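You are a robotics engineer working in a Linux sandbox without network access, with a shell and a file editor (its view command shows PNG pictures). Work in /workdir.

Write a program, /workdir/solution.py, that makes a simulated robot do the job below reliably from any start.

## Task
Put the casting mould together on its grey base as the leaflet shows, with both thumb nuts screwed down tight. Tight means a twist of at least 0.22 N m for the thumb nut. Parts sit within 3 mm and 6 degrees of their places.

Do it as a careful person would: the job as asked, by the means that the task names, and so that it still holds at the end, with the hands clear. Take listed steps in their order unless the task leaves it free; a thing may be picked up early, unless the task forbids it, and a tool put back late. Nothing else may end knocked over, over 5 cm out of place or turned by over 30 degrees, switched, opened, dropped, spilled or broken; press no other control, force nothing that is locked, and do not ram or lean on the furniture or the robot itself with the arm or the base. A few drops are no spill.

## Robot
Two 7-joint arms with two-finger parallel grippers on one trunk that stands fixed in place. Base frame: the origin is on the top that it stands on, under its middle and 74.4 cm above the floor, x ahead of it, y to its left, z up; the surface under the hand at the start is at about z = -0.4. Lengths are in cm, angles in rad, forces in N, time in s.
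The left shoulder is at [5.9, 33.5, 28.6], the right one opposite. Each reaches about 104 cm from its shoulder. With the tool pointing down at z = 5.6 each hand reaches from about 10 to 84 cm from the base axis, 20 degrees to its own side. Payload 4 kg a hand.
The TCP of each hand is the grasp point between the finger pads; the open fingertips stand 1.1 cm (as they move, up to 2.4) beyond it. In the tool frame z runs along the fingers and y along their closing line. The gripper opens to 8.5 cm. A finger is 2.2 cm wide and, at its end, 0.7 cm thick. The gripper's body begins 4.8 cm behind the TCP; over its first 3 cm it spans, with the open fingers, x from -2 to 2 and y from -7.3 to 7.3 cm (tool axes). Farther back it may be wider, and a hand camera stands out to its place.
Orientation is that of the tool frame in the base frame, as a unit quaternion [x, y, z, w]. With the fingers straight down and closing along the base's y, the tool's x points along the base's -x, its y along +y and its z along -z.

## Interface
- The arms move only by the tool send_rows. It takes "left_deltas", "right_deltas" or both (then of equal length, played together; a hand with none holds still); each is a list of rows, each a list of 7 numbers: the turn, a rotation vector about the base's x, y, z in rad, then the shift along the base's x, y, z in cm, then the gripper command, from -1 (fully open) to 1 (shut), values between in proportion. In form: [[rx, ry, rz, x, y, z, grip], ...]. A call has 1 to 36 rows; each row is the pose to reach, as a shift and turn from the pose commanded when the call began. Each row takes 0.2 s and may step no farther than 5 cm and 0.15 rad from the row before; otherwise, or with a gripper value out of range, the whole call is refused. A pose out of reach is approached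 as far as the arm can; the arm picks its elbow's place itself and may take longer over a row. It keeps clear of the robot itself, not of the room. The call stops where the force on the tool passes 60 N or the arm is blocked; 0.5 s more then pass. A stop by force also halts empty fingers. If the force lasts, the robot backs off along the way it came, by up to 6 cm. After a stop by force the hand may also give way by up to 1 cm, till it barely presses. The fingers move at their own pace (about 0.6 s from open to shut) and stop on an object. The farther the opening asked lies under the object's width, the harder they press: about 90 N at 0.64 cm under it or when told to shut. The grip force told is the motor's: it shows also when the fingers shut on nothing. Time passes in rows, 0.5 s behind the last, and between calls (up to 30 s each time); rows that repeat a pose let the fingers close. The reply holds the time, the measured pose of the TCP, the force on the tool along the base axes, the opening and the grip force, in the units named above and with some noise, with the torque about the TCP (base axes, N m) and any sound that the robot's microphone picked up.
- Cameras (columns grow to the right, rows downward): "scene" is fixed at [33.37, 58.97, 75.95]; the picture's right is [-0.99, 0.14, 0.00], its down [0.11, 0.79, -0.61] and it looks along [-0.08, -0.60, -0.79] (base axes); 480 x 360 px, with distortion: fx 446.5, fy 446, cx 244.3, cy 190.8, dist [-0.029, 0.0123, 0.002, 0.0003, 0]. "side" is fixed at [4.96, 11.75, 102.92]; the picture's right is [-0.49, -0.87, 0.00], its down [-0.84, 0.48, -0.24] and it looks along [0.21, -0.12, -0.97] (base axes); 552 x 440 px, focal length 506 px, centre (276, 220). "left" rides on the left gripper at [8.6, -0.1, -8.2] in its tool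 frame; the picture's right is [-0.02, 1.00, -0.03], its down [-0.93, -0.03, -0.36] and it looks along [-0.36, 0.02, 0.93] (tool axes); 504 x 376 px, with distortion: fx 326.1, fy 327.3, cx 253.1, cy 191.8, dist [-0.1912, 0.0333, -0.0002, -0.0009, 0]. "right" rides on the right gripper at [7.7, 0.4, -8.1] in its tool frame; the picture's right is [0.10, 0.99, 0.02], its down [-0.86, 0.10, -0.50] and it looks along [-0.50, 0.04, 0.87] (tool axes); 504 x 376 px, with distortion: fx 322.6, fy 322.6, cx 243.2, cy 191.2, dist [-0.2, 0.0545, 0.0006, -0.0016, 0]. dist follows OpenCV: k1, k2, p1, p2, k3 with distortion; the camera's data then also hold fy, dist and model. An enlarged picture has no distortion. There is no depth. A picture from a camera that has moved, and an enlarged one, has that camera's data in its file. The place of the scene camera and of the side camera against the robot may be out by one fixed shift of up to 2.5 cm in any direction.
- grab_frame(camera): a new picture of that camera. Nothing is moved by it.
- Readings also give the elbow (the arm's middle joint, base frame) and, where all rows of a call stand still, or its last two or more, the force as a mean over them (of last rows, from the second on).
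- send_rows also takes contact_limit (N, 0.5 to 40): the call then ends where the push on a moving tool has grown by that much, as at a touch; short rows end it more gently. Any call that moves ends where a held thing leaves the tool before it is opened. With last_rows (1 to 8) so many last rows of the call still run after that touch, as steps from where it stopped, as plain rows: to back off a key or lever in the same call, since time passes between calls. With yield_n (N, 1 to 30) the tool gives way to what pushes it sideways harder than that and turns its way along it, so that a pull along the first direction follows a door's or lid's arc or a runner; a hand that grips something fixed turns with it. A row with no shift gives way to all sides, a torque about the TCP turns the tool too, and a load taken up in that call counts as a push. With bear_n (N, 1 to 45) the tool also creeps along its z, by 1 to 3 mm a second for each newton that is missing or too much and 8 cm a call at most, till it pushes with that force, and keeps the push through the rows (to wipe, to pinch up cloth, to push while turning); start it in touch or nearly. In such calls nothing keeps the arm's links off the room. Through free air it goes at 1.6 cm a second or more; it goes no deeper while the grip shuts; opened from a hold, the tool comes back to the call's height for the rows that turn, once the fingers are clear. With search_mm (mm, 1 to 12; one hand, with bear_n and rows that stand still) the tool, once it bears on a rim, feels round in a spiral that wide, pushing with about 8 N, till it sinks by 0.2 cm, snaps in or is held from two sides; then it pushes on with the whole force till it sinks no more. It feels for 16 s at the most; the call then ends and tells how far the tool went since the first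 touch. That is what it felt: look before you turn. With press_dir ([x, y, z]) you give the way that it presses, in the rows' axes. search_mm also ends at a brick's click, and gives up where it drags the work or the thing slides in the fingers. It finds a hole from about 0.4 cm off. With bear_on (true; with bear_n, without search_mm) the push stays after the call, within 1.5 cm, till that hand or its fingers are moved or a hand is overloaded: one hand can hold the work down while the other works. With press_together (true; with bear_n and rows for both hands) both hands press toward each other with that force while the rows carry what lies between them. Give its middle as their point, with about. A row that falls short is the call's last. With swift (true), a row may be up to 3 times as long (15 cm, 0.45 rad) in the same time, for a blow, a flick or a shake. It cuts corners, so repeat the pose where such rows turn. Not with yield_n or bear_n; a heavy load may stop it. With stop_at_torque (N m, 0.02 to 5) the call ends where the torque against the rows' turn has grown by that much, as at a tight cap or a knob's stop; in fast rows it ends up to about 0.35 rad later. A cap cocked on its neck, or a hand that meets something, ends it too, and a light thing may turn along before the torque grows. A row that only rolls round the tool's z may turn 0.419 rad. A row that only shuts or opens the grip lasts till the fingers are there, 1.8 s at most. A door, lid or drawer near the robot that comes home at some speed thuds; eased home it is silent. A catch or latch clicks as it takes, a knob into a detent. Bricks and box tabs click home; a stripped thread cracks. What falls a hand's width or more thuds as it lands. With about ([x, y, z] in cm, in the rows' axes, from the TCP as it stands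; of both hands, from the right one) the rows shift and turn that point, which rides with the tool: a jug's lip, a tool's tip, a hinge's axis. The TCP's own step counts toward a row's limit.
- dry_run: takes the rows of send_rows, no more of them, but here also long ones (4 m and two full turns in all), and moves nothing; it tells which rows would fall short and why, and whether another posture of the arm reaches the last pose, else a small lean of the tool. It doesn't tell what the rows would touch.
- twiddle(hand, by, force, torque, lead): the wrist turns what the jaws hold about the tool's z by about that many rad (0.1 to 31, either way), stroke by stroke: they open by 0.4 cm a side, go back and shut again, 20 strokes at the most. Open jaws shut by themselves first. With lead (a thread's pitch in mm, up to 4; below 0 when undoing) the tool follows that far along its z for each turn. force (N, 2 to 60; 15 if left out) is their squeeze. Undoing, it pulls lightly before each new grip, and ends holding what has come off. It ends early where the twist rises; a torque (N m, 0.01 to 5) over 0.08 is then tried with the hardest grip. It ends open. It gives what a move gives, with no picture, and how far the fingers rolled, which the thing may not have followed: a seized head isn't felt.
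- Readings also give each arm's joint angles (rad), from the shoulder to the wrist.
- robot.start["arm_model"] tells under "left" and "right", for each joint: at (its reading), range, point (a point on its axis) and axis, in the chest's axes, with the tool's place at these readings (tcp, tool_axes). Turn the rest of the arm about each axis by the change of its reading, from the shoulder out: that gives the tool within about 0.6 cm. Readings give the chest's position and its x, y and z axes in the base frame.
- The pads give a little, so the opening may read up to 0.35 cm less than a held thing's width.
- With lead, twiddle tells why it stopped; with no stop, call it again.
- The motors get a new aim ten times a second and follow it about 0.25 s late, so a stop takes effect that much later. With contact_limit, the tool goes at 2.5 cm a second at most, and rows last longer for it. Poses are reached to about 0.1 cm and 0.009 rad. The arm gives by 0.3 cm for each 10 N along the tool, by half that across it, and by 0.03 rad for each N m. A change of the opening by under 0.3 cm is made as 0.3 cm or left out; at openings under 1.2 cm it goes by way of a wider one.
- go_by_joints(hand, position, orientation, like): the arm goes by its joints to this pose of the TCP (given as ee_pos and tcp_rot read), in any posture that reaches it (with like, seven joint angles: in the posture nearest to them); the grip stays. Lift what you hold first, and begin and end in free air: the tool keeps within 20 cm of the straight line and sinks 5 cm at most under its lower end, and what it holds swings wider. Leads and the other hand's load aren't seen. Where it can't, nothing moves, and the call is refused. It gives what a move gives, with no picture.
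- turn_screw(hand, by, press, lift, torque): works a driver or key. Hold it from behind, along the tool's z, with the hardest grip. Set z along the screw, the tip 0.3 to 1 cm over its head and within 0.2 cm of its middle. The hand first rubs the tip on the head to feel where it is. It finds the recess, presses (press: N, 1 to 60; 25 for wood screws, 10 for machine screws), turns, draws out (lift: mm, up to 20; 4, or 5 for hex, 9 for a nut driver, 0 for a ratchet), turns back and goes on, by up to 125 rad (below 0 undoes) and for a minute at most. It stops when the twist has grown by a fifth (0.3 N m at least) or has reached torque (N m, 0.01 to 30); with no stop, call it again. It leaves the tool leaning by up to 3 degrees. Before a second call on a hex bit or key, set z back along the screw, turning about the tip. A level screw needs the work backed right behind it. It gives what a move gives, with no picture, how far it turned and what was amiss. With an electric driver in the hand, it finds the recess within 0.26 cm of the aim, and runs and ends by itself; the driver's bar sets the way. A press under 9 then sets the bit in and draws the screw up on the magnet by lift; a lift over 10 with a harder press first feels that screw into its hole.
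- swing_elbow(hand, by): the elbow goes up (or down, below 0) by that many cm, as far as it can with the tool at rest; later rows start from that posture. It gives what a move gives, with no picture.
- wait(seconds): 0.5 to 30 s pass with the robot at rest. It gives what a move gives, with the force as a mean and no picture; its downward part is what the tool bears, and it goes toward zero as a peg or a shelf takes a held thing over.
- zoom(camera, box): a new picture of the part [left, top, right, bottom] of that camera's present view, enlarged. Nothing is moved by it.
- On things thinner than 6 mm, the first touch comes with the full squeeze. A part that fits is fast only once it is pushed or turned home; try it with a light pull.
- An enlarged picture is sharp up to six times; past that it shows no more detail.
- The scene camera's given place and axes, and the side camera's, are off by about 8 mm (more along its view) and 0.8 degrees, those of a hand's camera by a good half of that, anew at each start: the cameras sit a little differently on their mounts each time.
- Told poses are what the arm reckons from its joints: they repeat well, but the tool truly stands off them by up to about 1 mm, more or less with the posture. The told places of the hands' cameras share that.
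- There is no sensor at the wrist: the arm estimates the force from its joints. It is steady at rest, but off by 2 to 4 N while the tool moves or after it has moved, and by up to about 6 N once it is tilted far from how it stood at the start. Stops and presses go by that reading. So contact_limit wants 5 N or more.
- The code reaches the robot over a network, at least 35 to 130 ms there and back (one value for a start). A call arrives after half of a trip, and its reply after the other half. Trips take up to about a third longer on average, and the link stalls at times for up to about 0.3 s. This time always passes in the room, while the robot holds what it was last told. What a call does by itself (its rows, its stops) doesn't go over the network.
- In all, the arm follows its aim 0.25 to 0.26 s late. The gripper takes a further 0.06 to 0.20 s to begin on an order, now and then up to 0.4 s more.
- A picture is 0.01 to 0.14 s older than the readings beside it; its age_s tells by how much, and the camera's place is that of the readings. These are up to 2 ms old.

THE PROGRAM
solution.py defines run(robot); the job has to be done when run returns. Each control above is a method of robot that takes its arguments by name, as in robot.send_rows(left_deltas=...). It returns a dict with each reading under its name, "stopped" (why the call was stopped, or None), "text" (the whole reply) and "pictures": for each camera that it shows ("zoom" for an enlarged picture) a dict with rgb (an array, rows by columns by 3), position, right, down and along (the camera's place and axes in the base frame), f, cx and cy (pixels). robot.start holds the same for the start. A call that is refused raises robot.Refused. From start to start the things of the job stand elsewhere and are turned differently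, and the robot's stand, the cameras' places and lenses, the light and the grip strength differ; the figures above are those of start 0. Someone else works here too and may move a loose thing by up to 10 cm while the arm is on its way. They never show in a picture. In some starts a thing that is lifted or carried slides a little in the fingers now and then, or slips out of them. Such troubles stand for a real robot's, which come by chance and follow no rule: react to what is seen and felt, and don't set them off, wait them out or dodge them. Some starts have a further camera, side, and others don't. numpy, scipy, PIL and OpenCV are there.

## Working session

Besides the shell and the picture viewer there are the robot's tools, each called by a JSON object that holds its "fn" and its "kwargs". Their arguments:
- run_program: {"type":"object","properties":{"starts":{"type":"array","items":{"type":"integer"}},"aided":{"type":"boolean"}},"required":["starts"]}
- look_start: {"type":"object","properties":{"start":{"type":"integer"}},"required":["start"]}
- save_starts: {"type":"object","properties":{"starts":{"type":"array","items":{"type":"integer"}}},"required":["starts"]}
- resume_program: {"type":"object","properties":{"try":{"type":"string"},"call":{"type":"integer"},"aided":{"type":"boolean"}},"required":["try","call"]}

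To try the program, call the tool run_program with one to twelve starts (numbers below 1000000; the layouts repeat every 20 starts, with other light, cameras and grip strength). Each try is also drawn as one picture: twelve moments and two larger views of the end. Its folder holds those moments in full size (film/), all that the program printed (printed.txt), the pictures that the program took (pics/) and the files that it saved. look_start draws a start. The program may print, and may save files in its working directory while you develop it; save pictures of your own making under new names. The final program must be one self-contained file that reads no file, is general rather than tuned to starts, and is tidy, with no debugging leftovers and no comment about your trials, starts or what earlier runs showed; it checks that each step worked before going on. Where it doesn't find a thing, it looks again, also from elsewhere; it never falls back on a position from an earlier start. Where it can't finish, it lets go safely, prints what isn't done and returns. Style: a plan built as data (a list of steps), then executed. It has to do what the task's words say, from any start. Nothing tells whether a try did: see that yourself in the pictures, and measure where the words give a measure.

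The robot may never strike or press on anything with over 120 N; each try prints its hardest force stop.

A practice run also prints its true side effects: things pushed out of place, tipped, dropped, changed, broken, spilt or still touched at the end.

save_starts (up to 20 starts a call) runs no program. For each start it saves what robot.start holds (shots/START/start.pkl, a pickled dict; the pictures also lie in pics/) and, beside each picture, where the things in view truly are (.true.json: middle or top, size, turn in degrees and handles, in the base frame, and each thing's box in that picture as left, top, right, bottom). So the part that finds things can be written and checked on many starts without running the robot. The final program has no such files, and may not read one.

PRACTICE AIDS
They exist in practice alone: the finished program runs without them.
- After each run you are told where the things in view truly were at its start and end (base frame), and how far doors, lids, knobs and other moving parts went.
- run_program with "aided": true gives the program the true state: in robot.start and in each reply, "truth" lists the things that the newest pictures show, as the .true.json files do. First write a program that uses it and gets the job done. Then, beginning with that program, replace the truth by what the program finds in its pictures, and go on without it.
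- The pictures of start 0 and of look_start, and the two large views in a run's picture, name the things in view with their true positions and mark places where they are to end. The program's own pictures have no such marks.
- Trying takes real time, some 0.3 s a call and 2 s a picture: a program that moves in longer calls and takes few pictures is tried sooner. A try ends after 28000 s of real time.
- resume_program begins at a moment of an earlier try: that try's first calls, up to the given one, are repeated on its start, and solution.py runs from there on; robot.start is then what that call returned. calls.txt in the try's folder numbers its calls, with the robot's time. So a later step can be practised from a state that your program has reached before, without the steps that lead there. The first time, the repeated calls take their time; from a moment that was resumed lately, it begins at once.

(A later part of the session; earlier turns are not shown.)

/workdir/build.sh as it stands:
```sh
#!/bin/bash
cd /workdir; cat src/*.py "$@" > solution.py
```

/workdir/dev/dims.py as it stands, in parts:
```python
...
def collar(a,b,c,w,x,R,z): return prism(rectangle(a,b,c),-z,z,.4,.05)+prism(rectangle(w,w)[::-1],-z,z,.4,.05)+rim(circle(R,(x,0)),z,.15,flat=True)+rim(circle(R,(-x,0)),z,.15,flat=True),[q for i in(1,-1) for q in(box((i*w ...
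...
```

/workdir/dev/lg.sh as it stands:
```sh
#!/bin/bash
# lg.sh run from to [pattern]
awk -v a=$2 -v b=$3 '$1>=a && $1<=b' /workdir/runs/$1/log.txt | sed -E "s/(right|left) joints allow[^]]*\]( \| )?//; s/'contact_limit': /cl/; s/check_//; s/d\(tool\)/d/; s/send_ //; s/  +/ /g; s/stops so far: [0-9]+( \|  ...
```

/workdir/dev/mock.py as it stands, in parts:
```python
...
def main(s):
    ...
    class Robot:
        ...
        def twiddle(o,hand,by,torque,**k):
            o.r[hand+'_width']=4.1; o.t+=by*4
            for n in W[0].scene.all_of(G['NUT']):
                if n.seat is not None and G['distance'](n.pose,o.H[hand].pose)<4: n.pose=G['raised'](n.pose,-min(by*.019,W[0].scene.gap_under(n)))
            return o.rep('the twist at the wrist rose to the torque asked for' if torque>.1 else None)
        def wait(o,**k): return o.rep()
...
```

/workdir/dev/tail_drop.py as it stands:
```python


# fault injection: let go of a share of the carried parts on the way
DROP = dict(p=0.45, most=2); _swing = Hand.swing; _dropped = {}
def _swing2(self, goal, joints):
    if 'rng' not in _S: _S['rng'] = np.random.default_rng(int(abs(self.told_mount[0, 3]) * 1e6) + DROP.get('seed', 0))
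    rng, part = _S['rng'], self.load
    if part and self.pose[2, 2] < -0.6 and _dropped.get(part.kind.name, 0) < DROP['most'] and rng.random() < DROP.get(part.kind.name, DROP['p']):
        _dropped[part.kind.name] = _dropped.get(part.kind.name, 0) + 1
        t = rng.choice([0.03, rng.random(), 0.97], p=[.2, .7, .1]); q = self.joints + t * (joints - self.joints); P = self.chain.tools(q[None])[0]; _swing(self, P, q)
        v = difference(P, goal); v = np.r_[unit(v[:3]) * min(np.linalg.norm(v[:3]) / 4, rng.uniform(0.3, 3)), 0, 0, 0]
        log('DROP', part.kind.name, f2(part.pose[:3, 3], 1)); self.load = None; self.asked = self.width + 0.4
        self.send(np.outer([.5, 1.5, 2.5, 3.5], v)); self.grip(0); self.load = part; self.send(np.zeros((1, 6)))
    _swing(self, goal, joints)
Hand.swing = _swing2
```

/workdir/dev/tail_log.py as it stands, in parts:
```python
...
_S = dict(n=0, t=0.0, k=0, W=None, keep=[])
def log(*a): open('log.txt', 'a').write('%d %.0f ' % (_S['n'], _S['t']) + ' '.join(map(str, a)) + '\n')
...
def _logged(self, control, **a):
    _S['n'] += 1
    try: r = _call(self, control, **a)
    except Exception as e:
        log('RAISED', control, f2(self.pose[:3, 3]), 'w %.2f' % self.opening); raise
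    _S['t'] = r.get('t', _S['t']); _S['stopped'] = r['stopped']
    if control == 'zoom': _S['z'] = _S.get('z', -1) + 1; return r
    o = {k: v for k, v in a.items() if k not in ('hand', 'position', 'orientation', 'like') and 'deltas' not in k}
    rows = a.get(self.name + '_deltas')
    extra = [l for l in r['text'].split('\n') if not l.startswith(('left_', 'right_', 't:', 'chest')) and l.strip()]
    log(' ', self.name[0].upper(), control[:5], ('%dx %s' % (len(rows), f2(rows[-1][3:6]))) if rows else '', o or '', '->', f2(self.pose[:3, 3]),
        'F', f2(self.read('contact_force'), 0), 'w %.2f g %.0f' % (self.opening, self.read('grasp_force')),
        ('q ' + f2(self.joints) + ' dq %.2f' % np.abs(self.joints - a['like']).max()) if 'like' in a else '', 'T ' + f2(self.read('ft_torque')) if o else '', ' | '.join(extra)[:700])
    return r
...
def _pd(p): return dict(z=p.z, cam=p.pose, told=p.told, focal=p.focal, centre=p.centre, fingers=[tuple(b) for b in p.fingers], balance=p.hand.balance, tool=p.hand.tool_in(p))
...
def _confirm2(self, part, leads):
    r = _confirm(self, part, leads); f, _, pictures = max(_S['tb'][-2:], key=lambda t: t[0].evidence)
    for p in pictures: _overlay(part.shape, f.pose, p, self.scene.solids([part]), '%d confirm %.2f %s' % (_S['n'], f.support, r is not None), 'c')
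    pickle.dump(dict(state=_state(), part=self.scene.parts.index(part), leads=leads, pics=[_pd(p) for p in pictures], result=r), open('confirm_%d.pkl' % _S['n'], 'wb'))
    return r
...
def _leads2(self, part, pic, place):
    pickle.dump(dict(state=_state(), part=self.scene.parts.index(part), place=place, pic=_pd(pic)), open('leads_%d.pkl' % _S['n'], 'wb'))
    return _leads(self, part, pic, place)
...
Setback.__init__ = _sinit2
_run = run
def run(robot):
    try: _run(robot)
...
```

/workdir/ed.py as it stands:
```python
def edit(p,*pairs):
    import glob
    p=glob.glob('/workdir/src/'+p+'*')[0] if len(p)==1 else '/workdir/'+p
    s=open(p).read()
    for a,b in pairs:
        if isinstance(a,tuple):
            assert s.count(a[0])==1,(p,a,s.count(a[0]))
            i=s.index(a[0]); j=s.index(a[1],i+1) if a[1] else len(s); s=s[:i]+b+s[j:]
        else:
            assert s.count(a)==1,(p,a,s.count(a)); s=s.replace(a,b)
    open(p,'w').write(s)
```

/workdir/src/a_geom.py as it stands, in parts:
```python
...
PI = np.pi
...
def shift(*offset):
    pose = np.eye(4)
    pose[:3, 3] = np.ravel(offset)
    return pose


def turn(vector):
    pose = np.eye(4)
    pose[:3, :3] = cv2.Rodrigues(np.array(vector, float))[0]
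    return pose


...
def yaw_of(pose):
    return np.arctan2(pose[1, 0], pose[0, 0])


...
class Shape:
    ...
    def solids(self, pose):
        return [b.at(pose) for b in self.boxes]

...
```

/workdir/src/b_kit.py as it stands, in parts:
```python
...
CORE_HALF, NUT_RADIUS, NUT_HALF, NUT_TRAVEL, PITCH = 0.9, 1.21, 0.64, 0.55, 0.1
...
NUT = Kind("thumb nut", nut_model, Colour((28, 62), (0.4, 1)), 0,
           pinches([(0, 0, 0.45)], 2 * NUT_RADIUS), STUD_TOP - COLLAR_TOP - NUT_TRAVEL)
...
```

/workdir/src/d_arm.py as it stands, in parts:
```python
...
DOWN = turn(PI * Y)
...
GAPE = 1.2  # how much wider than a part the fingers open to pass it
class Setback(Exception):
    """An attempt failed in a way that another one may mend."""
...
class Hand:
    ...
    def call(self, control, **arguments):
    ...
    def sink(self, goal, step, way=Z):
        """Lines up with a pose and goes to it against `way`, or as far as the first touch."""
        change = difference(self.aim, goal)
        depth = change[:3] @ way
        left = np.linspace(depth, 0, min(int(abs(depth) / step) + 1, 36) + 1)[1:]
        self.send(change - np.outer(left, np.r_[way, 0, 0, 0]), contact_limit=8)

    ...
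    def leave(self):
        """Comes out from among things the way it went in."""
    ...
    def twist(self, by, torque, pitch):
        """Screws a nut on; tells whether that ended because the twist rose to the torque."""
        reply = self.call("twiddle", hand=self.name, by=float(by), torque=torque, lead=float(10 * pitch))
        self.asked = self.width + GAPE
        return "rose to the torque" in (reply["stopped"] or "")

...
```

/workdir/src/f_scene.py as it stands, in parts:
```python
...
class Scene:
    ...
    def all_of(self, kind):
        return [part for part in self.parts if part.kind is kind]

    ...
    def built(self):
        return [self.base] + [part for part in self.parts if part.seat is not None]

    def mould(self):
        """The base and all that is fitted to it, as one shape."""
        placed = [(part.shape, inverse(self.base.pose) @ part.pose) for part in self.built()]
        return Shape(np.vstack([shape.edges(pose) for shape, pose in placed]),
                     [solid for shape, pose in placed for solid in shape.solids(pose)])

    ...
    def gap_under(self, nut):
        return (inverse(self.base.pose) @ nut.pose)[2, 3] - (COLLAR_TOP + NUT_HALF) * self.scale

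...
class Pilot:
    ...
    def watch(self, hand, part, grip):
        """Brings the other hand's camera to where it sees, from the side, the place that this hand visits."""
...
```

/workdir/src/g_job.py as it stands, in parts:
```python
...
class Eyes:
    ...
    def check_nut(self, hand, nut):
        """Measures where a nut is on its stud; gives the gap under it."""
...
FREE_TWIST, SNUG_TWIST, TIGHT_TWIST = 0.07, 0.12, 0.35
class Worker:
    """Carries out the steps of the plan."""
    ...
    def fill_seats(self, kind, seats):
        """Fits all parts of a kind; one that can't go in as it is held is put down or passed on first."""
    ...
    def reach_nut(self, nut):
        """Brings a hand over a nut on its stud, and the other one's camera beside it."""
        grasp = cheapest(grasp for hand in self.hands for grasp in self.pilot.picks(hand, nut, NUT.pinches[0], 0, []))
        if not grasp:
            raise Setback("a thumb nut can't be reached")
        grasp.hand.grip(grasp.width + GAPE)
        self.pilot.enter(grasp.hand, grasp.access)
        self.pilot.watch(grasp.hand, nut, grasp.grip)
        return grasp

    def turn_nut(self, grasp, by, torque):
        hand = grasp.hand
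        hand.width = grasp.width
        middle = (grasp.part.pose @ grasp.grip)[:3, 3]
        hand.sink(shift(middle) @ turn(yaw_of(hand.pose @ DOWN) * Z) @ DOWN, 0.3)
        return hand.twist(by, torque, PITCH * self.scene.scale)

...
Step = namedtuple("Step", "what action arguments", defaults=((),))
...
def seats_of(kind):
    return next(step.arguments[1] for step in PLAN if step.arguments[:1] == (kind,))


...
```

```bash
cd /workdir && PYTHONPATH=. python3 - <<'E'
from ed import edit
edit('d',(("    def twist(self","    def facing"),'''    def twist(self, by, torque, pitch):
        """Screws a nut on by so much; tells whether the twist rose to the torque before that."""
        while by > 0.3:
            reply = self.call("twiddle", hand=self.name, by=float(min(by, 30)), torque=torque, lead=float(10 * pitch))
            self.asked = self.width + GAPE
            if reply["stopped"]:
                return "rose to the torque" in reply["stopped"]
            by -= max(reply["fingers rolled"], 1)
        return False

'''))
edit('g',
("""        scene, mould, pictures = self.scene, self.scene.mould(), []
""","""        scene, mould, pictures = self.scene, self.scene.mould(), []
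        others = scene.solids(scene.built()) + (part.solids() if part.astray else [])
"""),
("""                        scene.solids(scene.built()) + part.solids() * part.astray, foot)""","""                        others, foot)"""),
("FREE_TWIST, SNUG_TWIST, TIGHT_TWIST = 0.07, 0.12, 0.35","FREE_TWIST, SNUG_TWIST, TIGHT_TWIST, PROOF_TWIST = 0.07, 0.13, 0.45, 0.32"),
(("    def turn_nut(self","    def stand_back"),'''    def turn_nut(self, grasp, by, torque):
        hand, middle = grasp.hand, (grasp.part.pose @ grasp.grip)[:3, 3]
        hand.width = grasp.width
        hand.sink(shift(middle) @ turn(yaw_of(hand.pose @ DOWN) * Z) @ DOWN, 0.3)
        held = hand.twist(by, torque, PITCH * self.scene.scale)
        hand.leave()
        return held

    def run_down(self, gap):
        """Runs the nuts down to that far above the collar: one tightened alone would lever it up."""
        self.fill_seats(NUT, seats_of(NUT))
        for nut in self.scene.all_of(NUT):
            for torque in (FREE_TWIST, FREE_TWIST, SNUG_TWIST):
                grasp = self.reach_nut(nut)
                way = self.eyes.check_nut(grasp.hand, nut) - gap
                held = self.turn_nut(grasp, 2 * PI * way / (PITCH * self.scene.scale), torque)
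                if self.eyes.check_nut(grasp.hand, nut) < (4 if held else 2) * gap:
                    break
            else:
                raise Setback("a thumb nut does not go down")

    def tighten(self, torque):
        """Turns each nut till it holds against the torque, down on the collar."""
        self.fill_seats(NUT, seats_of(NUT))
        for nut in sorted(self.scene.all_of(NUT), key=self.scene.gap_under, reverse=True):
            grasp = self.reach_nut(nut)
            self.eyes.check_nut(grasp.hand, nut)
            if not self.turn_nut(grasp, 8, torque):
                raise Setback("a thumb nut is not tight yet")
            if self.eyes.check_nut(grasp.hand, nut) > 0.15:
                raise Setback("a thumb nut is stuck above the collar")

'''),
("Worker.run_down, (0.04,)","Worker.run_down, (0.05,)"),
("""    Step("tighten both nuts", Worker.tighten, (TIGHT_TWIST,)),
""","""    Step("tighten both nuts", Worker.tighten, (TIGHT_TWIST,)),
    Step("try that both nuts hold", Worker.tighten, (PROOF_TWIST,)),
"""))
E
sed -i "s/return o.rep('the twist at the wrist rose to the torque asked for' if torque>.1 else None)/return dict(o.rep('the twist at the wrist rose to the torque asked for' if torque>.1 else None),**{'fingers rolled':by})/" dev/mock.py
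dev/lg.sh 018_start6 228 240 . 170; ./build.sh dev/tail_log.py; python3 dev/mock.py 0
```

```text
228 364 L 1x 0.00,0.00,0.00 -> 18.95,-30.52,17.70 F 2,1,-1 w 3.20 g 0 
229 366 L 6x 0.06,-3.56,-8.51 -> 19.05,-34.09,9.26 F 0,0,-2 w 3.17 g 0 
230 366 fit loose post 0.99/1.00 d 1,0,1 -0,-0,2
231 369 L 11x -0.03,0.02,-3.02 {cl8} -> 19.01,-34.06,6.16 F 0,1,0 w 3.17 g 0 T -0.01,-0.08,0.00 
231 369 SINK 2,0,-5 F 0,1,0
232 370 L 1x 0.00,0.00,0.00 -> 19.02,-34.04,6.24 F 0,1,-2 w 1.96 g 32 
233 371 L 4x 0.01,0.01,3.00 -> 19.07,-34.05,9.20 F -0,1,-4 w 1.96 g 32 
234 373 L 5x -0.05,3.53,8.53 -> 19.03,-30.50,17.76 F 2,1,-4 w 1.96 g 32 
234 373 PUT 2.33 32.9,22.0,3.9 cpu 0.0
234 373 ROUTE 1 cpu 0.1
235 373 SETBACK the left arm refused go_by_joints: it found no way there; nothing moved
235 373 RAISED go_by_joints 19.03,-30.50,17.76 w 1.96
235 373 PUT 4.33 32.9,22.0,3.9 cpu 0.0
235 373 ROUTE 2 cpu 0.1
236 375 L go_by -> 31.51,-25.81,15.30 F -1,1,-3 w 1.96 g 32 q 1.31,0.61,0.24,1.86,1.31,-0.17,-1.16 dq 0.10 
237 380 L go_by -> 28.18,20.95,25.42 F 2,2,0 w 1.96 g 32 q 1.26,0.38,0.37,1.89,0.33,1.50,-1.71 dq 0.01 
238 384 L go_by -> 33.54,17.41,17.70 F 1,2,1 w 1.96 g 32 q 1.10,0.67,0.33,1.71,0.26,1.44,-2.58 dq 0.03 
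239 386 R 1x 0.00,0.00,0.00 -> 34.31,-23.16,41.83 F 2,1,2 w 8.48 g 0 
239 386 ROUTE 3 cpu 0.7
240 388 R go_by -> 24.79,-21.82,26.87 F 0,2,3 w 8.48 g 0 q 0.68,0.04,-0.36,2.07,0.36,1.36,1.54 dq 0.06 
The mould is put together, with both thumb nuts tight.
0 robot 1063s cpu 17s seated 17 r0:1.1 r15:2.3 r0:0.9 r0:1.2 r0:1.1 l0:1.1 r15:2.0 r30:2.5 r0:1.2 r0:1.3 r0:1.7 r0:1.8 l0:0.8 l0:1.0 l0:2.1 r0:0.1 r0:0.8
```

```bash
cd /workdir && PYTHONPATH=. python3 - <<'E'
from ed import edit
edit('g',
("FREE_TWIST, SNUG_TWIST, TIGHT_TWIST, PROOF_TWIST = 0.07, 0.13, 0.45, 0.32","FREE_TWIST, SNUG_TWIST, ENOUGH_TWIST, FIRM_TWIST, TIGHT_TWIST = 0.07, 0.13, 0.26, 0.33, 0.45  # N m"),
("""        self.pilot.watch(grasp.hand, nut, grasp.grip)
        return grasp
""","""        self.pilot.watch(grasp.hand, nut, grasp.grip)
        self.eyes.check_nut(grasp.hand, nut)
        return grasp
"""),
("way = self.eyes.check_nut(grasp.hand, nut) - gap","way = self.scene.gap_under(nut) - gap"),
(("    def tighten(self","    def stand_back"),'''    def tighten(self, *torques):
        """Turns each nut till it holds against the first of the torques that the fingers don't slip under."""
        self.fill_seats(NUT, seats_of(NUT))
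        for nut in sorted(self.scene.all_of(NUT), key=self.scene.gap_under, reverse=True):
            for torque in torques:
                grasp = self.reach_nut(nut)
                if self.turn_nut(grasp, 8, torque):
                    break
            else:
                raise Setback("a thumb nut is not tight yet")
            if self.eyes.check_nut(grasp.hand, nut) > 0.15:
                raise Setback("a thumb nut is stuck above the collar")

'''),
("Worker.tighten, (TIGHT_TWIST,)","Worker.tighten, (TIGHT_TWIST, FIRM_TWIST, ENOUGH_TWIST)"),
("Worker.tighten, (PROOF_TWIST,)","Worker.tighten, (FIRM_TWIST, ENOUGH_TWIST)"))
edit('dev/tail_log.py',("    if control == 'zoom': _S['z']","""    if control == 'zoom' and 'truth' in r: _S['truth'] = r['truth']
    if control == 'zoom': _S['z']"""),
("result=r), open","result=r, truth=_S.get('truth')), open"),("pic=_pd(pic)), open","pic=_pd(pic), truth=_S.get('truth')), open"),
("_run = run\n","""_print = print
def print(*a):
    if a != _S.get('last'): _print(*a)
    _S['last'] = a
_run = run
"""))
E
sed -i 's/p=0.45, most=2/p=0.5, most=1/' dev/tail_drop.py; echo "TRIES = 5" >> dev/tail_drop.py
./build.sh dev/tail_log.py; python3 dev/mock.py 0;./build.sh dev/tail_log.py dev/tail_drop.py
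```

```text
The mould is put together, with both thumb nuts tight.
0 robot 1063s cpu 17s seated 17 r0:1.1 r15:2.3 r0:0.9 r0:1.2 r0:1.1 l0:1.1 r15:2.0 r30:2.5 r0:1.2 r0:1.3 r0:1.7 r0:1.8 l0:0.8 l0:1.0 l0:2.1 r0:0.1 r0:0.8
```

{"fn": "run_program", "kwargs": {"starts": [5,7,8,9,10,11], "aided": true}}

```text
start 5: the program ran to its end; ended at 1836 s after 780 calls; force stops 0; side effects: none; picture: runs/021_start5/film.png
truly, at the start (base frame, cm): mould base middle [22.6, 14.8, 4.6], turned -92.0 degrees; round core middle [37.0, 17.1, 0.9], turned -112.0 degrees; corner post middle [2.1, 9.3, 3.1], turned -34.0 degrees; square core middle [37.3, -3.0, 0.9], turned -172.0 degrees; corner post middle [34.8, 8.3, 3.1], turned 117.0 degrees; square core middle [4.5, -23.5, 0.9], turned 64.0 degrees; corner post middle [34.7, -22.3, 3.1], turned 92.0 degrees; round core middle [38.3, 4.5, 0.9], turned -77.0 degrees; corner post middle [21.2, -32.4, 3.1], turned 64.0 degrees; mould wall middle [19.7, 39.0, 3.3], turned 85.0 degrees; mould wall middle [23.5, 38.7, 3.3], turned 85.0 degrees; mould wall middle [27.4, 38.4, 3.3], turned 85.0 degrees; mould wall middle [31.2, 38.1, 3.3], turned 85.0 degrees; blue divider middle [38.9, 37.5, 3.3], turned -95.0 degrees; yellow divider middle [35.1, 37.8, 3.3], turned -95.0 degrees; pouring collar middle [19.0, -13.5, 0.3], turned -87.0 degrees
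truly, at the end (base frame, cm): mould base middle [22.6, 14.8, 4.6], turned -92.0 degrees; round core middle [19.4, 18.2, 3.3], turned -93.0 degrees; corner post middle [15.8, 8.6, 4.2], turned -92.0 degrees; square core middle [26.0, 17.9, 3.3], turned 177.0 degrees; corner post middle [29.4, 21.1, 4.2], turned 88.0 degrees; square core middle [19.1, 11.7, 3.3], turned 177.0 degrees; corner post middle [28.8, 8.0, 4.2], turned 177.0 degrees; round core middle [25.6, 11.4, 3.3], turned -82.0 degrees; corner post middle [16.3, 21.7, 4.2], turned -2.0 degrees; mould wall middle [22.9, 21.4, 4.8], turned 178.0 degrees; mould wall middle [29.2, 14.6, 4.8], turned 87.0 degrees; mould wall middle [16.0, 15.2, 4.8], turned 88.0 degrees; mould wall middle [22.3, 8.3, 4.8], turned 178.0 degrees; blue divider middle [22.6, 14.9, 4.8], turned -92.0 degrees; yellow divider middle [22.6, 14.8, 4.8], turned 178.0 degrees; pouring collar middle [22.6, 14.8, 8.0], turned -93.0 degrees
set the square cores on their pegs: a square core is not where it was
stand the posts in their sockets: a corner post slipped out of the fingers
slide the walls into the posts: a mould wall slipped out of the fingers
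slide the walls into the posts: the right arm refused go_by_joints: it found no way there; nothing moved
hang the blue divider in the walls: a blue divider slipped out of the fingers
lay the collar over the studs: a pouring collar slipped out of the fingers
take the hands clear: the left arm refused go_by_joints: it found no way there; nothing moved
The mould is put together, with both thumb nuts tight.

start 7: the program ran to its end; ended at 473 s after 242 calls; force stops 0; side effects: none; picture: runs/021_start7/film.png
truly, at the start (base frame, cm): mould base middle [31.2, 5.8, 4.0], turned -85.0 degrees; round core middle [15.7, -1.6, 0.4], turned -159.0 degrees; corner post middle [47.6, -36.7, 2.5], turned 161.0 degrees; square core middle [44.8, -31.1, 0.4], turned 73.0 degrees; corner post middle [47.0, -7.9, 2.5], turned 118.0 degrees; square core middle [43.8, -13.1, 0.4], turned -138.0 degrees; corner post middle [5.1, -24.7, 2.5], turned -25.0 degrees; round core middle [45.8, 13.7, 0.4], turned 134.0 degrees; corner post middle [46.2, -20.1, 2.5], turned 178.0 degrees; mould wall middle [21.0, 30.2, 2.7], turned 95.0 degrees; mould wall middle [24.7, 30.5, 2.7], turned 95.0 degrees; mould wall middle [28.4, 30.8, 2.7], turned 95.0 degrees; mould wall middle [32.2, 31.1, 2.7], turned 95.0 degrees; blue divider middle [35.9, 31.4, 2.7], turned 95.0 degrees; yellow divider middle [39.6, 31.7, 2.7], turned 95.0 degrees; pouring collar middle [30.4, -20.1, -0.2], turned -88.0 degrees
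truly, at the end (base frame, cm): mould base middle [31.4, 3.0, 4.0], turned -85.0 degrees; round core middle [15.0, -0.1, 0.4], turned -109.0 degrees; corner post middle [47.6, -36.7, 2.5], turned 161.0 degrees; square core middle [34.3, 6.4, 2.7], turned 95.0 degrees; corner post middle [47.0, -7.9, 2.5], turned 118.0 degrees; square core middle [28.4, -0.4, 2.7], turned -85.0 degrees; corner post middle [5.1, -24.7, 2.5], turned -25.0 degrees; round core middle [45.8, 13.7, 0.4], turned 134.0 degrees; corner post middle [46.2, -20.1, 2.5], turned 178.0 degrees; mould wall middle [21.0, 30.2, 2.7], turned 95.0 degrees; mould wall middle [24.7, 30.5, 2.7], turned 95.0 degrees; mould wall middle [28.4, 30.8, 2.7], turned 95.0 degrees; mould wall middle [32.2, 31.1, 2.7], turned 95.0 degrees; blue divider middle [35.9, 31.4, 2.7], turned 95.0 degrees; yellow divider middle [39.6, 31.7, 2.7], turned 95.0 degrees; pouring collar middle [30.5, -20.5, -0.2], turned -87.0 degrees
set the square cores on their pegs: a square core slipped out of the fingers
set the square cores on their pegs: the right arm refused go_by_joints: it found no way there; nothing moved
set the round cores on their pegs: a round core slipped out of the fingers
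set the round cores on their pegs: the right arm refused go_by_joints: it found no way there; nothing moved
set the round cores on their pegs: the mould is not where it was
Not done: set the round cores on their pegs; stand the posts in their sockets; slide the walls into the posts; hang the blue divider in the walls; cross it with the yellow divider; lay the collar over the studs; start the thumb nuts on the studs; run both nuts down to the collar; draw both nuts snug; tighten both nuts; try that both nuts hold; take the hands clear

start 8: the program ran to its end; ended at 2271 s after 994 calls; force stops 0; side effects: mo wall0 was dropped, not set down; picture: runs/021_start8/film.png
truly, at the start (base frame, cm): mould base middle [28.9, 5.7, 4.2], turned -92.0 degrees; round core middle [41.5, -16.0, 0.5], turned -61.0 degrees; corner post middle [5.4, -21.7, 2.7], turned 178.0 degrees; square core middle [44.6, 0.1, 0.5], turned -74.0 degrees; corner post middle [45.3, -7.9, 2.7], turned -87.0 degrees; square core middle [44.0, 12.4, 0.5], turned -100.0 degrees; corner post middle [33.8, -46.1, 2.7], turned 122.0 degrees; round core middle [10.1, -2.1, 0.5], turned 131.0 degrees; corner post middle [47.1, -29.4, 2.7], turned 140.0 degrees; mould wall middle [22.1, 29.6, 2.9], turned 95.0 degrees; mould wall middle [25.9, 29.9, 2.9], turned 95.0 degrees; mould wall middle [29.8, 30.2, 2.9], turned 95.0 degrees; mould wall middle [33.7, 30.6, 2.9], turned 95.0 degrees; blue divider middle [37.5, 30.9, 2.9], turned 95.0 degrees; yellow divider middle [41.4, 31.2, 2.9], turned 95.0 degrees; pouring collar middle [29.1, -20.5, -0.1], turned -87.0 degrees
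truly, at the end (base frame, cm): mould base middle [28.9, 5.7, 4.2], turned -92.0 degrees; round core middle [32.1, 2.4, 2.9], turned 122.0 degrees; corner post middle [22.1, -0.6, 3.7], turned -2.0 degrees; square core middle [25.6, 2.6, 2.9], turned -92.0 degrees; corner post middle [35.3, -1.1, 3.7], turned -92.0 degrees; square core middle [32.3, 8.9, 2.9], turned 88.0 degrees; corner post middle [22.5, 12.5, 3.7], turned 179.0 degrees; round core middle [25.7, 9.1, 2.9], turned 61.0 degrees; corner post middle [35.7, 12.2, 3.7], turned 178.0 degrees; mould wall middle [31.4, 31.6, 3.2], turned 95.0 degrees; mould wall middle [35.5, 5.6, 4.4], turned 88.0 degrees; mould wall middle [29.4, 30.2, 2.8], turned 95.0 degrees; mould wall middle [33.8, 30.6, 2.9], turned 95.0 degrees; blue divider middle [37.6, 30.9, 2.9], turned 95.0 degrees; yellow divider middle [41.4, 31.2, 2.9], turned 95.0 degrees; pouring collar middle [29.1, -20.5, -0.1], turned -87.0 degrees
set the square cores on their pegs: a square core slipped out of the fingers
set the square cores on their pegs: the right arm refused go_by_joints: it found no way there; nothing moved
set the round cores on their pegs: a round core slipped out of the fingers
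stand the posts in their sockets: a corner post slipped out of the fingers
slide the walls into the posts: a mould wall slipped out of the fingers
slide the walls into the posts: a mould wall can't be reached
slide the walls into the posts: the right arm refused go_by_joints: it found no way there; nothing moved
slide the walls into the posts: a mould wall is not where it was
Not done: slide the walls into the posts; hang the blue divider in the walls; cross it with the yellow divider; lay the collar over the studs; start the thumb nuts on the studs; run both nuts down to the collar; draw both nuts snug; tighten both nuts; try that both nuts hold; take the hands clear

start 9: the program ran to its end; ended at 1216 s after 671 calls; force stops 0; side effects: none; picture: runs/021_start9/film.png
truly, at the start (base frame, cm): mould base middle [22.4, 12.5, 4.3], turned -82.0 degrees; round core middle [40.3, -0.1, 1.0], turned -99.0 degrees; corner post middle [8.2, 13.5, 2.9], turned 80.0 degrees; square core middle [35.4, 20.3, 1.0], turned -82.0 degrees; corner post middle [42.0, -17.4, 2.9], turned -47.0 degrees; square core middle [35.5, 12.4, 1.0], turned -50.0 degrees; corner post middle [39.2, -31.2, 2.9], turned 137.0 degrees; round core middle [37.1, -8.3, 1.0], turned -137.0 degrees; corner post middle [11.6, -26.1, 2.9], turned 45.0 degrees; mould wall middle [18.6, 35.1, 3.1], turned 90.0 degrees; mould wall middle [22.0, 35.1, 3.1], turned 90.0 degrees; mould wall middle [25.5, 35.1, 3.1], turned 90.0 degrees; mould wall middle [28.9, 35.1, 3.1], turned 90.0 degrees; blue divider middle [32.3, 35.1, 3.1], turned 90.0 degrees; yellow divider middle [35.8, 35.0, 3.1], turned 90.0 degrees; pouring collar middle [23.3, -15.0, 0.4], turned -89.0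 degrees
truly, at the end (base frame, cm): mould base middle [22.4, 12.5, 4.3], turned -82.0 degrees; round core middle [25.7, 10.1, 3.1], turned -73.0 degrees; corner post middle [17.5, 6.0, 3.8], turned 98.0 degrees; square core middle [19.9, 9.3, 3.1], turned 8.0 degrees; corner post middle [29.0, 7.6, 3.8], turned 8.0 degrees; square core middle [24.9, 15.9, 3.1], turned -82.0 degrees; corner post middle [27.3, 19.2, 3.8], turned -172.0 degrees; round core middle [19.2, 15.0, 3.1], turned -129.0 degrees; corner post middle [15.8, 17.5, 3.8], turned -172.0 degrees; mould wall middle [23.2, 6.8, 4.4], turned -172.0 degrees; mould wall middle [28.2, 13.3, 4.4], turned 99.0 degrees; mould wall middle [16.7, 11.8, 4.4], turned 98.0 degrees; mould wall middle [21.6, 18.4, 4.4], turned -172.0 degrees; blue divider middle [22.4, 12.6, 4.4], turned 98.0 degrees; yellow divider middle [22.5, 12.5, 4.4], turned -172.0 degrees; pouring collar middle [22.4, 12.5, 7.3], turned -82.0 degrees
set the square cores on their pegs: a square core slipped out of the fingers
set the square cores on their pegs: the right arm refused go_by_joints: it found no way there; nothing moved
set the round cores on their pegs: a round core slipped out of the fingers
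stand the posts in their sockets: a corner post slipped out of the fingers
slide the walls into the posts: a mould wall slipped out of the fingers
cross it with the yellow divider: a yellow divider slipped out of the fingers
start the thumb nuts on the studs: a thumb nut slipped out of the fingers
start the thumb nuts on the studs: the right arm refused go_by_joints: it found no way there; nothing moved
start the thumb nuts on the studs: the left arm refused go_by_joints: it found no way there; nothing moved
start the thumb nuts on the studs: the right arm refused go_by_joints: it found no way there; nothing moved
Not done: start the thumb nuts on the studs; run both nuts down to the collar; draw both nuts snug; tighten both nuts; try that both nuts hold; take the hands clear

start 10: the program ran to its end; ended at 624 s after 489 calls; force stops 0; side effects: none; picture: runs/021_start10/film.png
truly, at the start (base frame, cm): mould base middle [15.2, 19.2, 4.2], turned 6.0 degrees; round core middle [13.8, -8.7, 0.9], turned -97.0 degrees; corner post middle [39.0, -21.3, 2.8], turned -178.0 degrees; square core middle [38.0, 16.8, 0.9], turned 104.0 degrees; corner post middle [41.2, 1.1, 2.8], turned 174.0 degrees; square core middle [32.4, -27.1, 0.9], turned -96.0 degrees; corner post middle [14.6, -34.2, 2.8], turned 34.0 degrees; round core middle [33.3, 27.3, 0.9], turned -122.0 degrees; corner post middle [35.7, -35.6, 2.8], turned -162.0 degrees; mould wall middle [18.3, 37.1, 3.0], turned 100.0 degrees; mould wall middle [21.7, 37.7, 3.0], turned 100.0 degrees; mould wall middle [25.2, 38.3, 3.0], turned 100.0 degrees; mould wall middle [28.6, 38.9, 3.0], turned 100.0 degrees; blue divider middle [35.4, 40.0, 3.0], turned -80.0 degrees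; yellow divider middle [32.0, 39.4, 3.0], turned -80.0 degrees; pouring collar middle [28.6, -10.4, 0.3], turned -89.0 degrees
truly, at the end (base frame, cm): mould base middle [15.2, 19.3, 4.2], turned 6.0 degrees; round core middle [13.8, -8.7, 0.9], turned -97.0 degrees; corner post middle [39.0, -21.3, 2.8], turned -178.0 degrees; square core middle [18.5, 16.7, 3.0], turned 96.0 degrees; corner post middle [41.2, 1.1, 2.8], turned 174.0 degrees; square core middle [11.9, 21.8, 3.0], turned -84.0 degrees; corner post middle [14.6, -34.2, 2.8], turned 34.0 degrees; round core middle [36.0, 18.1, 0.9], turned 156.0 degrees; corner post middle [35.7, -35.6, 2.8], turned -162.0 degrees; mould wall middle [18.3, 37.1, 3.0], turned 100.0 degrees; mould wall middle [21.7, 37.7, 3.0], turned 100.0 degrees; mould wall middle [25.2, 38.3, 3.0], turned 100.0 degrees; mould wall middle [28.6, 38.9, 3.0], turned 100.0 degrees; blue divider middle [35.4, 40.0, 3.0], turned -80.0 degrees; yellow divider middle [32.0, 39.4, 3.0], turned -80.0 degrees; pouring collar middle [28.6, -10.4, 0.3], turned -89.0 degrees
set the round cores on their pegs: a round core slipped out of the fingers
set the round cores on their pegs: a round core does not go in
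take the hands clear: the round core does not show in the fingers
Not done: set the round cores on their pegs; stand the posts in their sockets; slide the walls into the posts; hang the blue divider in the walls; cross it with the yellow divider; lay the collar over the studs; start the thumb nuts on the studs; run both nuts down to the collar; draw both nuts snug; tighten both nuts; try that both nuts hold; take the hands clear

start 11: the program ran to its end; ended at 1564 s after 835 calls; force stops 0; side effects: none; picture: runs/021_start11/film.png
truly, at the start (base frame, cm): mould base middle [30.1, 11.1, 3.7], turned 90.0 degrees; round core middle [17.0, 9.0, 0.5], turned -174.0 degrees; corner post middle [34.8, -11.9, 2.4], turned 81.0 degrees; square core middle [45.2, -2.1, 0.5], turned -131.0 degrees; corner post middle [25.2, -35.0, 2.4], turned -133.0 degrees; square core middle [9.1, 25.1, 0.5], turned 100.0 degrees; corner post middle [36.8, -26.3, 2.4], turned -92.0 degrees; round core middle [43.0, 15.2, 0.5], turned -149.0 degrees; corner post middle [43.2, -29.0, 2.4], turned -14.0 degrees; mould wall middle [18.2, 37.2, 2.5], turned 89.0 degrees; mould wall middle [21.6, 37.2, 2.5], turned 89.0 degrees; mould wall middle [24.9, 37.1, 2.5], turned 89.0 degrees; mould wall middle [28.3, 37.1, 2.5], turned 89.0 degrees; blue divider middle [31.6, 37.0, 2.5], turned 89.0 degrees; yellow divider middle [35.0, 37.0, 2.5], turned 90.0 degrees; pouring collar middle [21.4, -18.8, -0.1], turned 4.0 degrees
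truly, at the end (base frame, cm): mould base middle [30.1, 11.1, 3.7], turned 90.0 degrees; round core middle [27.2, 13.9, 2.6], turned -175.0 degrees; corner post middle [35.8, 5.4, 3.3], turned 90.0 degrees; square core middle [27.3, 8.3, 2.6], turned -90.0 degrees; corner post middle [24.4, 16.8, 3.3], turned 0.0 degrees; square core middle [32.9, 13.9, 2.6], turned 180.0 degrees; corner post middle [24.4, 5.4, 3.3], turned 0.0 degrees; round core middle [32.9, 8.2, 2.6], turned -170.0 degrees; corner post middle [35.8, 16.8, 3.3], turned 0.0 degrees; mould wall middle [30.2, 5.3, 3.8], turned 0.0 degrees; mould wall middle [24.4, 11.1, 3.8], turned 90.0 degrees; mould wall middle [35.8, 11.2, 3.8], turned 90.0 degrees; mould wall middle [30.1, 16.8, 3.8], turned -180.0 degrees; blue divider middle [30.1, 11.1, 3.8], turned 90.0 degrees; yellow divider middle [30.1, 11.1, 3.8], turned 0.0 degrees; pouring collar middle [30.0, 11.0, 6.7], turned 90.0 degrees
set the square cores on their pegs: a square core slipped out of the fingers
set the round cores on their pegs: a round core slipped out of the fingers
stand the posts in their sockets: a corner post slipped out of the fingers
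slide the walls into the posts: a mould wall slipped out of the fingers
start the thumb nuts on the studs: a thumb nut slipped out of the fingers
start the thumb nuts on the studs: the right arm refused go_by_joints: it found no way there; nothing moved
start the thumb nuts on the studs: a thumb nut can't be reached
Not done: start the thumb nuts on the studs; run both nuts down to the collar; draw both nuts snug; tighten both nuts; try that both nuts hold; take the hands clear
```

```bash
cd /workdir && for s in 5 7 8 9 10 11; do cp runs/021_start$s/layout.pkl dev/layouts/$s.pkl; done; cat > dev/ev.sh <<'E'
#!/bin/bash
# ev.sh run from to : events in short
awk -v a=${2:-0} -v b=${3:-9999} '$1>=a && $1<=b' /workdir/runs/$1/log.txt | grep -E "SETBACK|LEADS|CONFIRM|SALV|MEET|DROP|PUT none|GRASP.*none|SHOVE|Error" | sed -E 's/^([0-9]+) [0-9]+ /\1 /; s/ cpu [0-9.]+//; s/(square|round|corner|mould|thumb|pouring) //; s/SETBACK //; s/slipped out of the fingers/slipped/; s/refused go_by_joints: it found no way there; nothing moved/refused/; s/([0-9]\.[0-9])[0-9],/\1,/g; s/^[0-9]+ (GRASP.*|PUT) none/-/' | paste -sd'|'
E
chmod +x dev/ev.sh; for s in 7 9 10 11; do echo == $s; dev/ev.sh 021_start$s; done
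```

```text
== 7
102 DROP core 30.2,0.2,12.1|105 a core slipped|109 LEADS core at 29,1: 9 29.0,-4.0,2.76 up -0.0,0.8,0.52|112 CONFIRM none 0.62/0.91/29 0.50/0.95/0|114 LEADS core at 32,-1: 17 29.1,-4.0,2.83 up -0.0,-0.0,1.00|117 CONFIRM 29.1,-4.0,2.72 up 0.0,-0.0,-1.00 0.94/0.77/90 0.95/0.84/138|-|-|117 SALVAGE core right cost 2.20 (2.11) tilt 180 w 3.7 from 29.1,-4.0,2.7|-|-|126 MEET 3.09 left cost 0.00 (0.51) tilt 0 w 3.7 from 39.8,16.2,26.2|128 the right arm refused|-|-|128 MEET 3.94 left cost 0.00 (0.55) tilt 0 w 3.7 from 40.8,16.2,33.5|129 the right arm refused|-|-|129 MEET 2.88 left cost 0.00 (0.39) tilt 0 w 3.7 from 37.3,16.4,21.7|130 the right arm refused|-|-|130 MEET 3.34 left cost 0.00 (1.11) tilt 0 w 3.7 from 36.4,5.5,23.8|177 DROP core 29.0,0.4,11.9|180 a core slipped|183 LEADS core at 34,3: 15 27.8,-2.2,2.83 up -0.0,0.0,-1.00|186 CONFIRM 27.7,-2.2,2.72 up 0.0,-0.0,-1.00 0.77/0.80/95 0.68/0.73/59|-|-|186 SALVAGE core right cost 1.60 (1.51) tilt 180 w 4.1 from 27.7,-2.3,2.7|-|-|195 MEET 3.81 left cost 0.00 (0.98) tilt 0 w 4.1 from 39.3,5.2,29.1|197 the right arm refused|-|-|197 MEET 3.21 left cost 0.00 (0.32) tilt 0 w 4.1 from 32.9,18.7,25.3|198 the right arm refused|-|-|198 MEET 3.30 left cost 0.00 (0.45) tilt 0 w 4.1 from 38.4,6.5,31.2|200 the right arm refused|-|-|200 MEET 2.08 left cost 0.00 (0.25) tilt 0 w 4.1 from 41.7,19.4,19.0|227 the is not where it was
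== 9
64 DROP core 31.1,19.0,12.7|67 a core slipped|70 LEADS core at 26,16: 5 35.6,12.2,0.90 up -0.0,0.5,0.81|73 CONFIRM none 0.44/0.21/-1 0.34/0.53/-1|74 LEADS core at 24,17: 3 34.9,12.0,2.63 up 0.0,1.0,-0.04|76 CONFIRM none 0.26/0.24/14 0.21/0.17/-1|79 CONFIRM none 0.00/0.00/0 0.00/0.00/0|81 LEADS core at 39,17: 21 41.7,18.3,0.63 up 0.3,0.9,0.08|83 CONFIRM 41.9,18.1,1.65 up 0.0,1.0,0.00 0.92/1.00/95 0.60/1.00/49|94 the right arm refused|147 DROP core 33.5,5.6,12.5|150 a core slipped|153 LEADS core at 29,8: 0 |154 LEADS core at 25,2: 0 |155 LEADS core at 24,17: 0 |157 LEADS core at 40,3: 22 44.1,1.9,0.87 up 0.0,0.1,0.99|160 CONFIRM 44.3,1.9,1.00 up 0.0,0.0,1.00 0.94/0.86/83 0.56/0.91/20|220 DROP post 9.1,14.0,14.5|223 a post slipped|226 LEADS post at 11,15: 2 9.9,15.4,3.00 up -0.0,-0.0,1.00|231 CONFIRM 9.9,15.3,2.90 up -0.0,-0.0,-1.00 0.84/1.00/117 0.88/1.00/121|343 DROP wall 28.2,17.3,14.1|346 a wall slipped|349 LEADS wall at 28,14: 19 35.6,9.3,0.14 up -0.0,-0.9,0.15|352 CONFIRM 35.6,9.3,0.17 up -0.0,-1.0,-0.00 0.98/1.00/166 0.89/1.00/137|-|-|352 SALVAGE wall right cost 0.26 (0.21) tilt 90 w 4.7 from 35.6,9.3,0.2|-|-|361 MEET 1.72 left cost 0.00 (0.22) tilt 0 w 0.5 from 30.1,-0.8,14.4|511 DROP yellow divider 30.8,20.3,13.8|514 a yellow divider slipped|518 LEADS yellow divider at 25,14: 19 35.8,24.8,1.15 up 0.0,0.9,0.40|523 CONFIRM 35.8,24.8,1.11 up -0.0,-0.9,0.26 0.99/1.00/218 0.67/1.00/86|-|-|523 SALVAGE yellow divider right cost 1.21 (1.16) tilt 90 w 4.7 from 35.9,24.9,1.1|-|-|532 MEET 1.93 left cost 0.00 (0.17) tilt 15 w 0.5 from 33.5,12.1,21.7|604 DROP nut 18.5,-0.3,12.2|607 a nut slipped|610 LEADS nut at 21,2: 23 17.5,-3.1,1.16 up 0.0,-0.0,-1.00|613 CONFIRM 17.4,-3.1,0.69 up 0.0,-0.0,-1.00 0.81/1.00/112 0.59/1.00/34|-|-|613 SALVAGE nut left cost 0.35 (0.13) tilt 180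 w 2.9 from 17.5,-3.2,0.7|-|624 MEET 2.87 right cost 0.81 (0.31) tilt 0 w 2.9 from 36.8,19.4,23.1|628 the right arm refused|-|629 MEET 2.83 right cost 0.81 (0.33) tilt 0 w 2.9 from 40.0,9.3,28.0|630 the left arm refused|-|630 MEET 2.73 right cost 0.81 (0.47) tilt 0 w 2.9 from 37.2,18.5,21.7|631 the left arm refused|-|631 MEET 3.49 right cost 0.81 (0.48) tilt 0 w 2.9 from 37.1,5.1,29.0|650 the right arm refused
== 10
116 DROP core 18.4,22.9,12.6|119 a core slipped|122 LEADS core at 18,23: 19 23.5,23.5,3.33 up 0.0,0.0,-1.00|125 CONFIRM 23.6,23.5,3.34 up 0.0,-0.0,1.00 0.68/0.83/51 0.75/0.78/66|209 a core does not go in|285 a core does not go in|363 a core does not go in|440 a core does not go in|450 the core does not show in the fingers|459 the core does not show in the fingers|472 the core does not show in the fingers
== 11
64 DROP core 41.1,4.7,12.0|67 a core slipped|70 LEADS core at 39,7: 21 41.3,7.1,0.40 up 0.8,-0.0,0.48|73 CONFIRM none 0.70/1.00/55 0.49/1.00/6|74 LEADS core at 43,4: 23 41.3,7.0,0.40 up -0.0,0.8,0.56|77 CONFIRM none 0.46/1.00/23 0.24/1.00/-21|81 CONFIRM none 0.16/1.00/-15 0.26/1.00/-46|84 LEADS core at 43,18: 18 41.3,7.1,0.53 up -0.0,0.0,1.00|88 CONFIRM 41.4,7.1,0.50 up 0.0,0.0,1.00 0.96/1.00/106 0.67/1.00/55|148 DROP core 38.1,15.5,12.1|151 a core slipped|154 LEADS core at 34,15: 6 41.2,15.1,1.26 up 0.0,1.0,0.01|157 CONFIRM 41.3,15.1,1.31 up 1.0,0.0,0.00 0.82/1.00/99 0.68/1.00/64|-|-|157 SALVAGE core right cost 0.09 (0.00) tilt 90 w 3.7 from 41.3,15.1,1.3|-|-|166 MEET 1.52 left cost 1.20 (0.18) tilt 0 w 3.7 from 32.4,14.7,15.5|235 DROP post 31.7,-4.2,13.9|238 a post slipped|240 LEADS post at 28,0: 3 31.3,-3.6,2.27 up -0.0,0.0,1.00|244 CONFIRM 31.3,-3.5,2.35 up 0.0,0.0,1.00 0.91/1.00/107 0.88/1.00/105|349 DROP wall 25.4,35.5,13.4|352 a wall slipped|354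 LEADS wall at 26,33: 6 25.4,35.5,3.34 up -0.0,0.0,1.00|359 CONFIRM 25.3,35.6,3.30 up 0.0,0.0,1.00 0.98/0.69/146 0.89/0.70/126|548 DROP nut 34.1,-3.0,11.8|551 a nut slipped|554 LEADS nut at 30,2: 10 33.7,9.9,8.29 up 0.0,0.9,0.31|557 CONFIRM none 0.31/1.00/-11 0.19/1.00/-30|561 CONFIRM none 0.13/0.07/14 0.27/0.09/24|563 LEADS nut at 28,4: 4 28.3,11.4,3.11 up -0.1,0.9,-0.37|566 CONFIRM none 0.00/0.00/26 0.00/0.00/0|568 LEADS nut at 28,-10: 0 |570 LEADS nut at 43,4: 3 46.0,15.5,0.27 up 0.7,0.7,0.02|574 CONFIRM none 0.12/1.00/-81 0.15/1.00/-64|578 CONFIRM none 0.12/1.00/-78 0.09/1.00/-65|580 LEADS nut at 43,-10: 0 |582 LEADS nut at 28,18: 2 33.9,11.1,3.61 up -0.1,0.9,-0.21|585 CONFIRM none 0.16/0.31/-5 0.23/0.29/3|587 LEADS nut at 13,4: 10 5.0,6.6,-0.75 up -0.2,0.4,0.88|590 CONFIRM none 0.44/0.29/6 0.32/0.31/-6|592 LEADS nut at 43,18: 2 45.9,15.5,-0.47 up 0.0,1.0,-0.03|596 CONFIRM none 0.07/1.00/-124 0.09/1.00/-74|599 CONFIRM none 0.05/1.00/-118 0.05/1.00/-112|601 LEADS nut at 13,-10: 0 |603 LEADS nut at 13,18: 10 5.5,6.5,0.55 up -0.2,0.3,0.90|607 CONFIRM none 0.88/0.18/27 0.32/0.51/-6|611 CONFIRM none 0.20/1.00/-64 0.28/0.97/-51|613 LEADS nut at 28,-24: 0 |615 LEADS nut at 43,-24: 0 |618 LEADS nut at 28,32: 3 29.3,43.0,6.49 up -0.2,0.9,-0.32|622 CONFIRM none 0.22/1.00/-60 0.23/1.00/-52|626 CONFIRM none 0.09/1.00/-120 0.13/1.00/-115|628 LEADS nut at 13,-24: 0 |630 LEADS nut at 42,32: 2 49.1,30.9,1.89 up -0.0,0.9,-0.22|634 CONFIRM none 0.27/1.00/-36 0.22/1.00/-66|638 CONFIRM none 0.30/1.00/-51 0.32/1.00/-26|640 LEADS nut at -2,4: 0 |643 LEADS nut at -2,-10: 3 -9.1,-7.9,-0.44 up -0.0,0.9,-0.19|646 CONFIRM none 0.13/1.00/-19 0.07/1.00/-43|651 CONFIRM none 0.13/1.00/-74 0.07/0.96/-99|653 LEADS nut at 12,32: 2 16.0,42.3,9.55 up -0.3,0.9,0.09|657 CONFIRM none 0.24/1.00/-10 0.18/1.00/-35|661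 LEADS nut at -2,18: 10 -9.0,12.1,-0.01 up 0.0,0.9,-0.19|664 CONFIRM none 0.08/1.00/-35 0.11/1.00/-72|668 CONFIRM none 0.08/1.00/-47 0.10/1.00/-63|670 LEADS nut at 28,-38: 2 26.2,-40.2,13.90 up 0.1,0.9,-0.37|674 CONFIRM none 0.01/1.00/-92 0.02/1.00/-91|678 CONFIRM none 0.04/1.00/-80 0.12/1.00/-80|680 LEADS nut at 43,-38: 1 39.1,-42.4,14.61 up -0.3,0.9,0.13|684 CONFIRM none 0.01/1.00/-96 0.01/1.00/-80|686 LEADS nut at -2,-24: 5 -9.1,-26.1,0.96 up -0.1,0.9,0.01|689 CONFIRM none 0.10/1.00/-38 0.06/1.00/-87|694 CONFIRM none 0.06/1.00/-62 0.08/1.00/-47|696 LEADS nut at 13,-39: 4 9.6,-38.7,12.62 up -0.4,0.8,0.43|700 CONFIRM none 0.02/0.54/-50 0.02/0.65/-56|704 CONFIRM none 0.03/1.00/-94 0.02/1.00/-108|706 LEADS nut at 27,47: 0 |708 LEADS nut at -2,32: 3 -8.5,23.8,0.84 up 0.3,0.9,0.02|711 CONFIRM none 0.09/1.00/-37 0.11/1.00/-49|713 LEADS nut at 42,47: 0 |715 LEADS nut at 12,47: 4 12.7,49.8,5.84 up 0.1,0.5,0.82|718 CONFIRM none 0.00/0.00/0 0.00/0.00/0|722 CONFIRM none 0.05/1.00/-106 0.03/1.00/-136|725 LEADS nut at -2,-39: 8 -5.4,-39.6,4.37 up 0.0,0.6,0.77|729 CONFIRM none 0.01/1.00/-88 0.02/1.00/-94|733 CONFIRM none 0.09/1.00/-108 0.05/1.00/-151|735 LEADS nut at -3,46: 1 -5.1,46.6,4.35 up 0.0,1.0,0.04|738 CONFIRM none 0.12/1.00/-110 0.15/1.00/-94|-|740 the right arm refused|743 LEADS nut at 30,2: 8 28.2,10.8,5.64 up -0.2,0.9,-0.22|746 CONFIRM none 0.00/0.00/18 0.17/0.03/18|750 CONFIRM none 0.27/1.00/-64 0.18/1.00/-51|752 LEADS nut at 28,4: 2 33.9,11.4,3.05 up 0.1,0.9,-0.20|755 CONFIRM none 0.33/0.29/31 0.30/0.42/18|757 LEADS nut at 28,-10: 0 |759 LEADS nut at 43,4: 13 34.1,9.1,8.35 up 0.1,0.9,0.36|764 CONFIRM none 0.21/0.34/-33 0.17/0.64/-18|767 CONFIRM none 0.67/0.04/21 0.00/0.00/-1|769 LEADS nut at 43,-10: 0 |771 LEADS nut at 28,18: 2 34.0,11.1,3.92 up -0.2,0.9,-0.19|773 CONFIRM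 none 0.00/0.00/-2 0.00/0.00/0|776 CONFIRM none 0.20/0.47/-32 0.09/0.31/-46|778 LEADS nut at 13,4: 10 4.8,6.6,-0.77 up -0.0,0.7,0.62|781 CONFIRM none 0.47/0.33/11 0.34/0.22/6|785 CONFIRM none 0.33/0.42/-23 0.07/1.00/-73|788 LEADS nut at 43,18: 0 |790 LEADS nut at 13,-10: 0 |792 LEADS nut at 13,18: 11 6.7,7.9,4.00 up -0.3,0.3,0.91|796 CONFIRM none 0.82/0.61/68 0.34/0.64/-9|800 CONFIRM none 0.90/0.29/33 0.43/0.65/7|802 LEADS nut at 28,-24: 0 |804 LEADS nut at 43,-24: 4 46.5,-31.4,11.01 up 0.4,0.9,0.11|808 CONFIRM none 0.05/1.00/-78 0.04/1.00/-90|810 LEADS nut at 28,32: 0 |812 LEADS nut at 13,-24: 0 |814 LEADS nut at 42,32: 1 49.0,30.2,2.47 up -0.1,0.9,-0.19|817 CONFIRM none 0.22/1.00/-66 0.20/1.00/-81|820 LEADS nut at -2,4: 1 6.0,4.0,1.32 up 0.3,0.9,-0.02|824 CONFIRM 6.1,4.1,0.94 up 0.9,-0.0,-0.13 0.79/0.88/94 0.45/0.92/3|-|-|824 SALVAGE nut none|824 a nut can't be reached|826 LEADS nut at 6,4: 2 6.2,4.0,0.90 up 0.0,0.9,-0.11|829 CONFIRM 6.1,4.0,0.94 up 0.9,-0.0,-0.13 0.78/0.88/94 0.44/0.92/11|-|-|829 SALVAGE nut none|829 a nut can't be reached|831 LEADS nut at 6,4: 2 6.1,4.0,0.85 up 0.1,0.9,-0.12|834 CONFIRM 6.1,4.1,0.94 up 0.9,-0.0,-0.13 0.78/0.88/94 0.46/0.92/12|-|-|834 SALVAGE nut none|834 a nut can't be reached
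```

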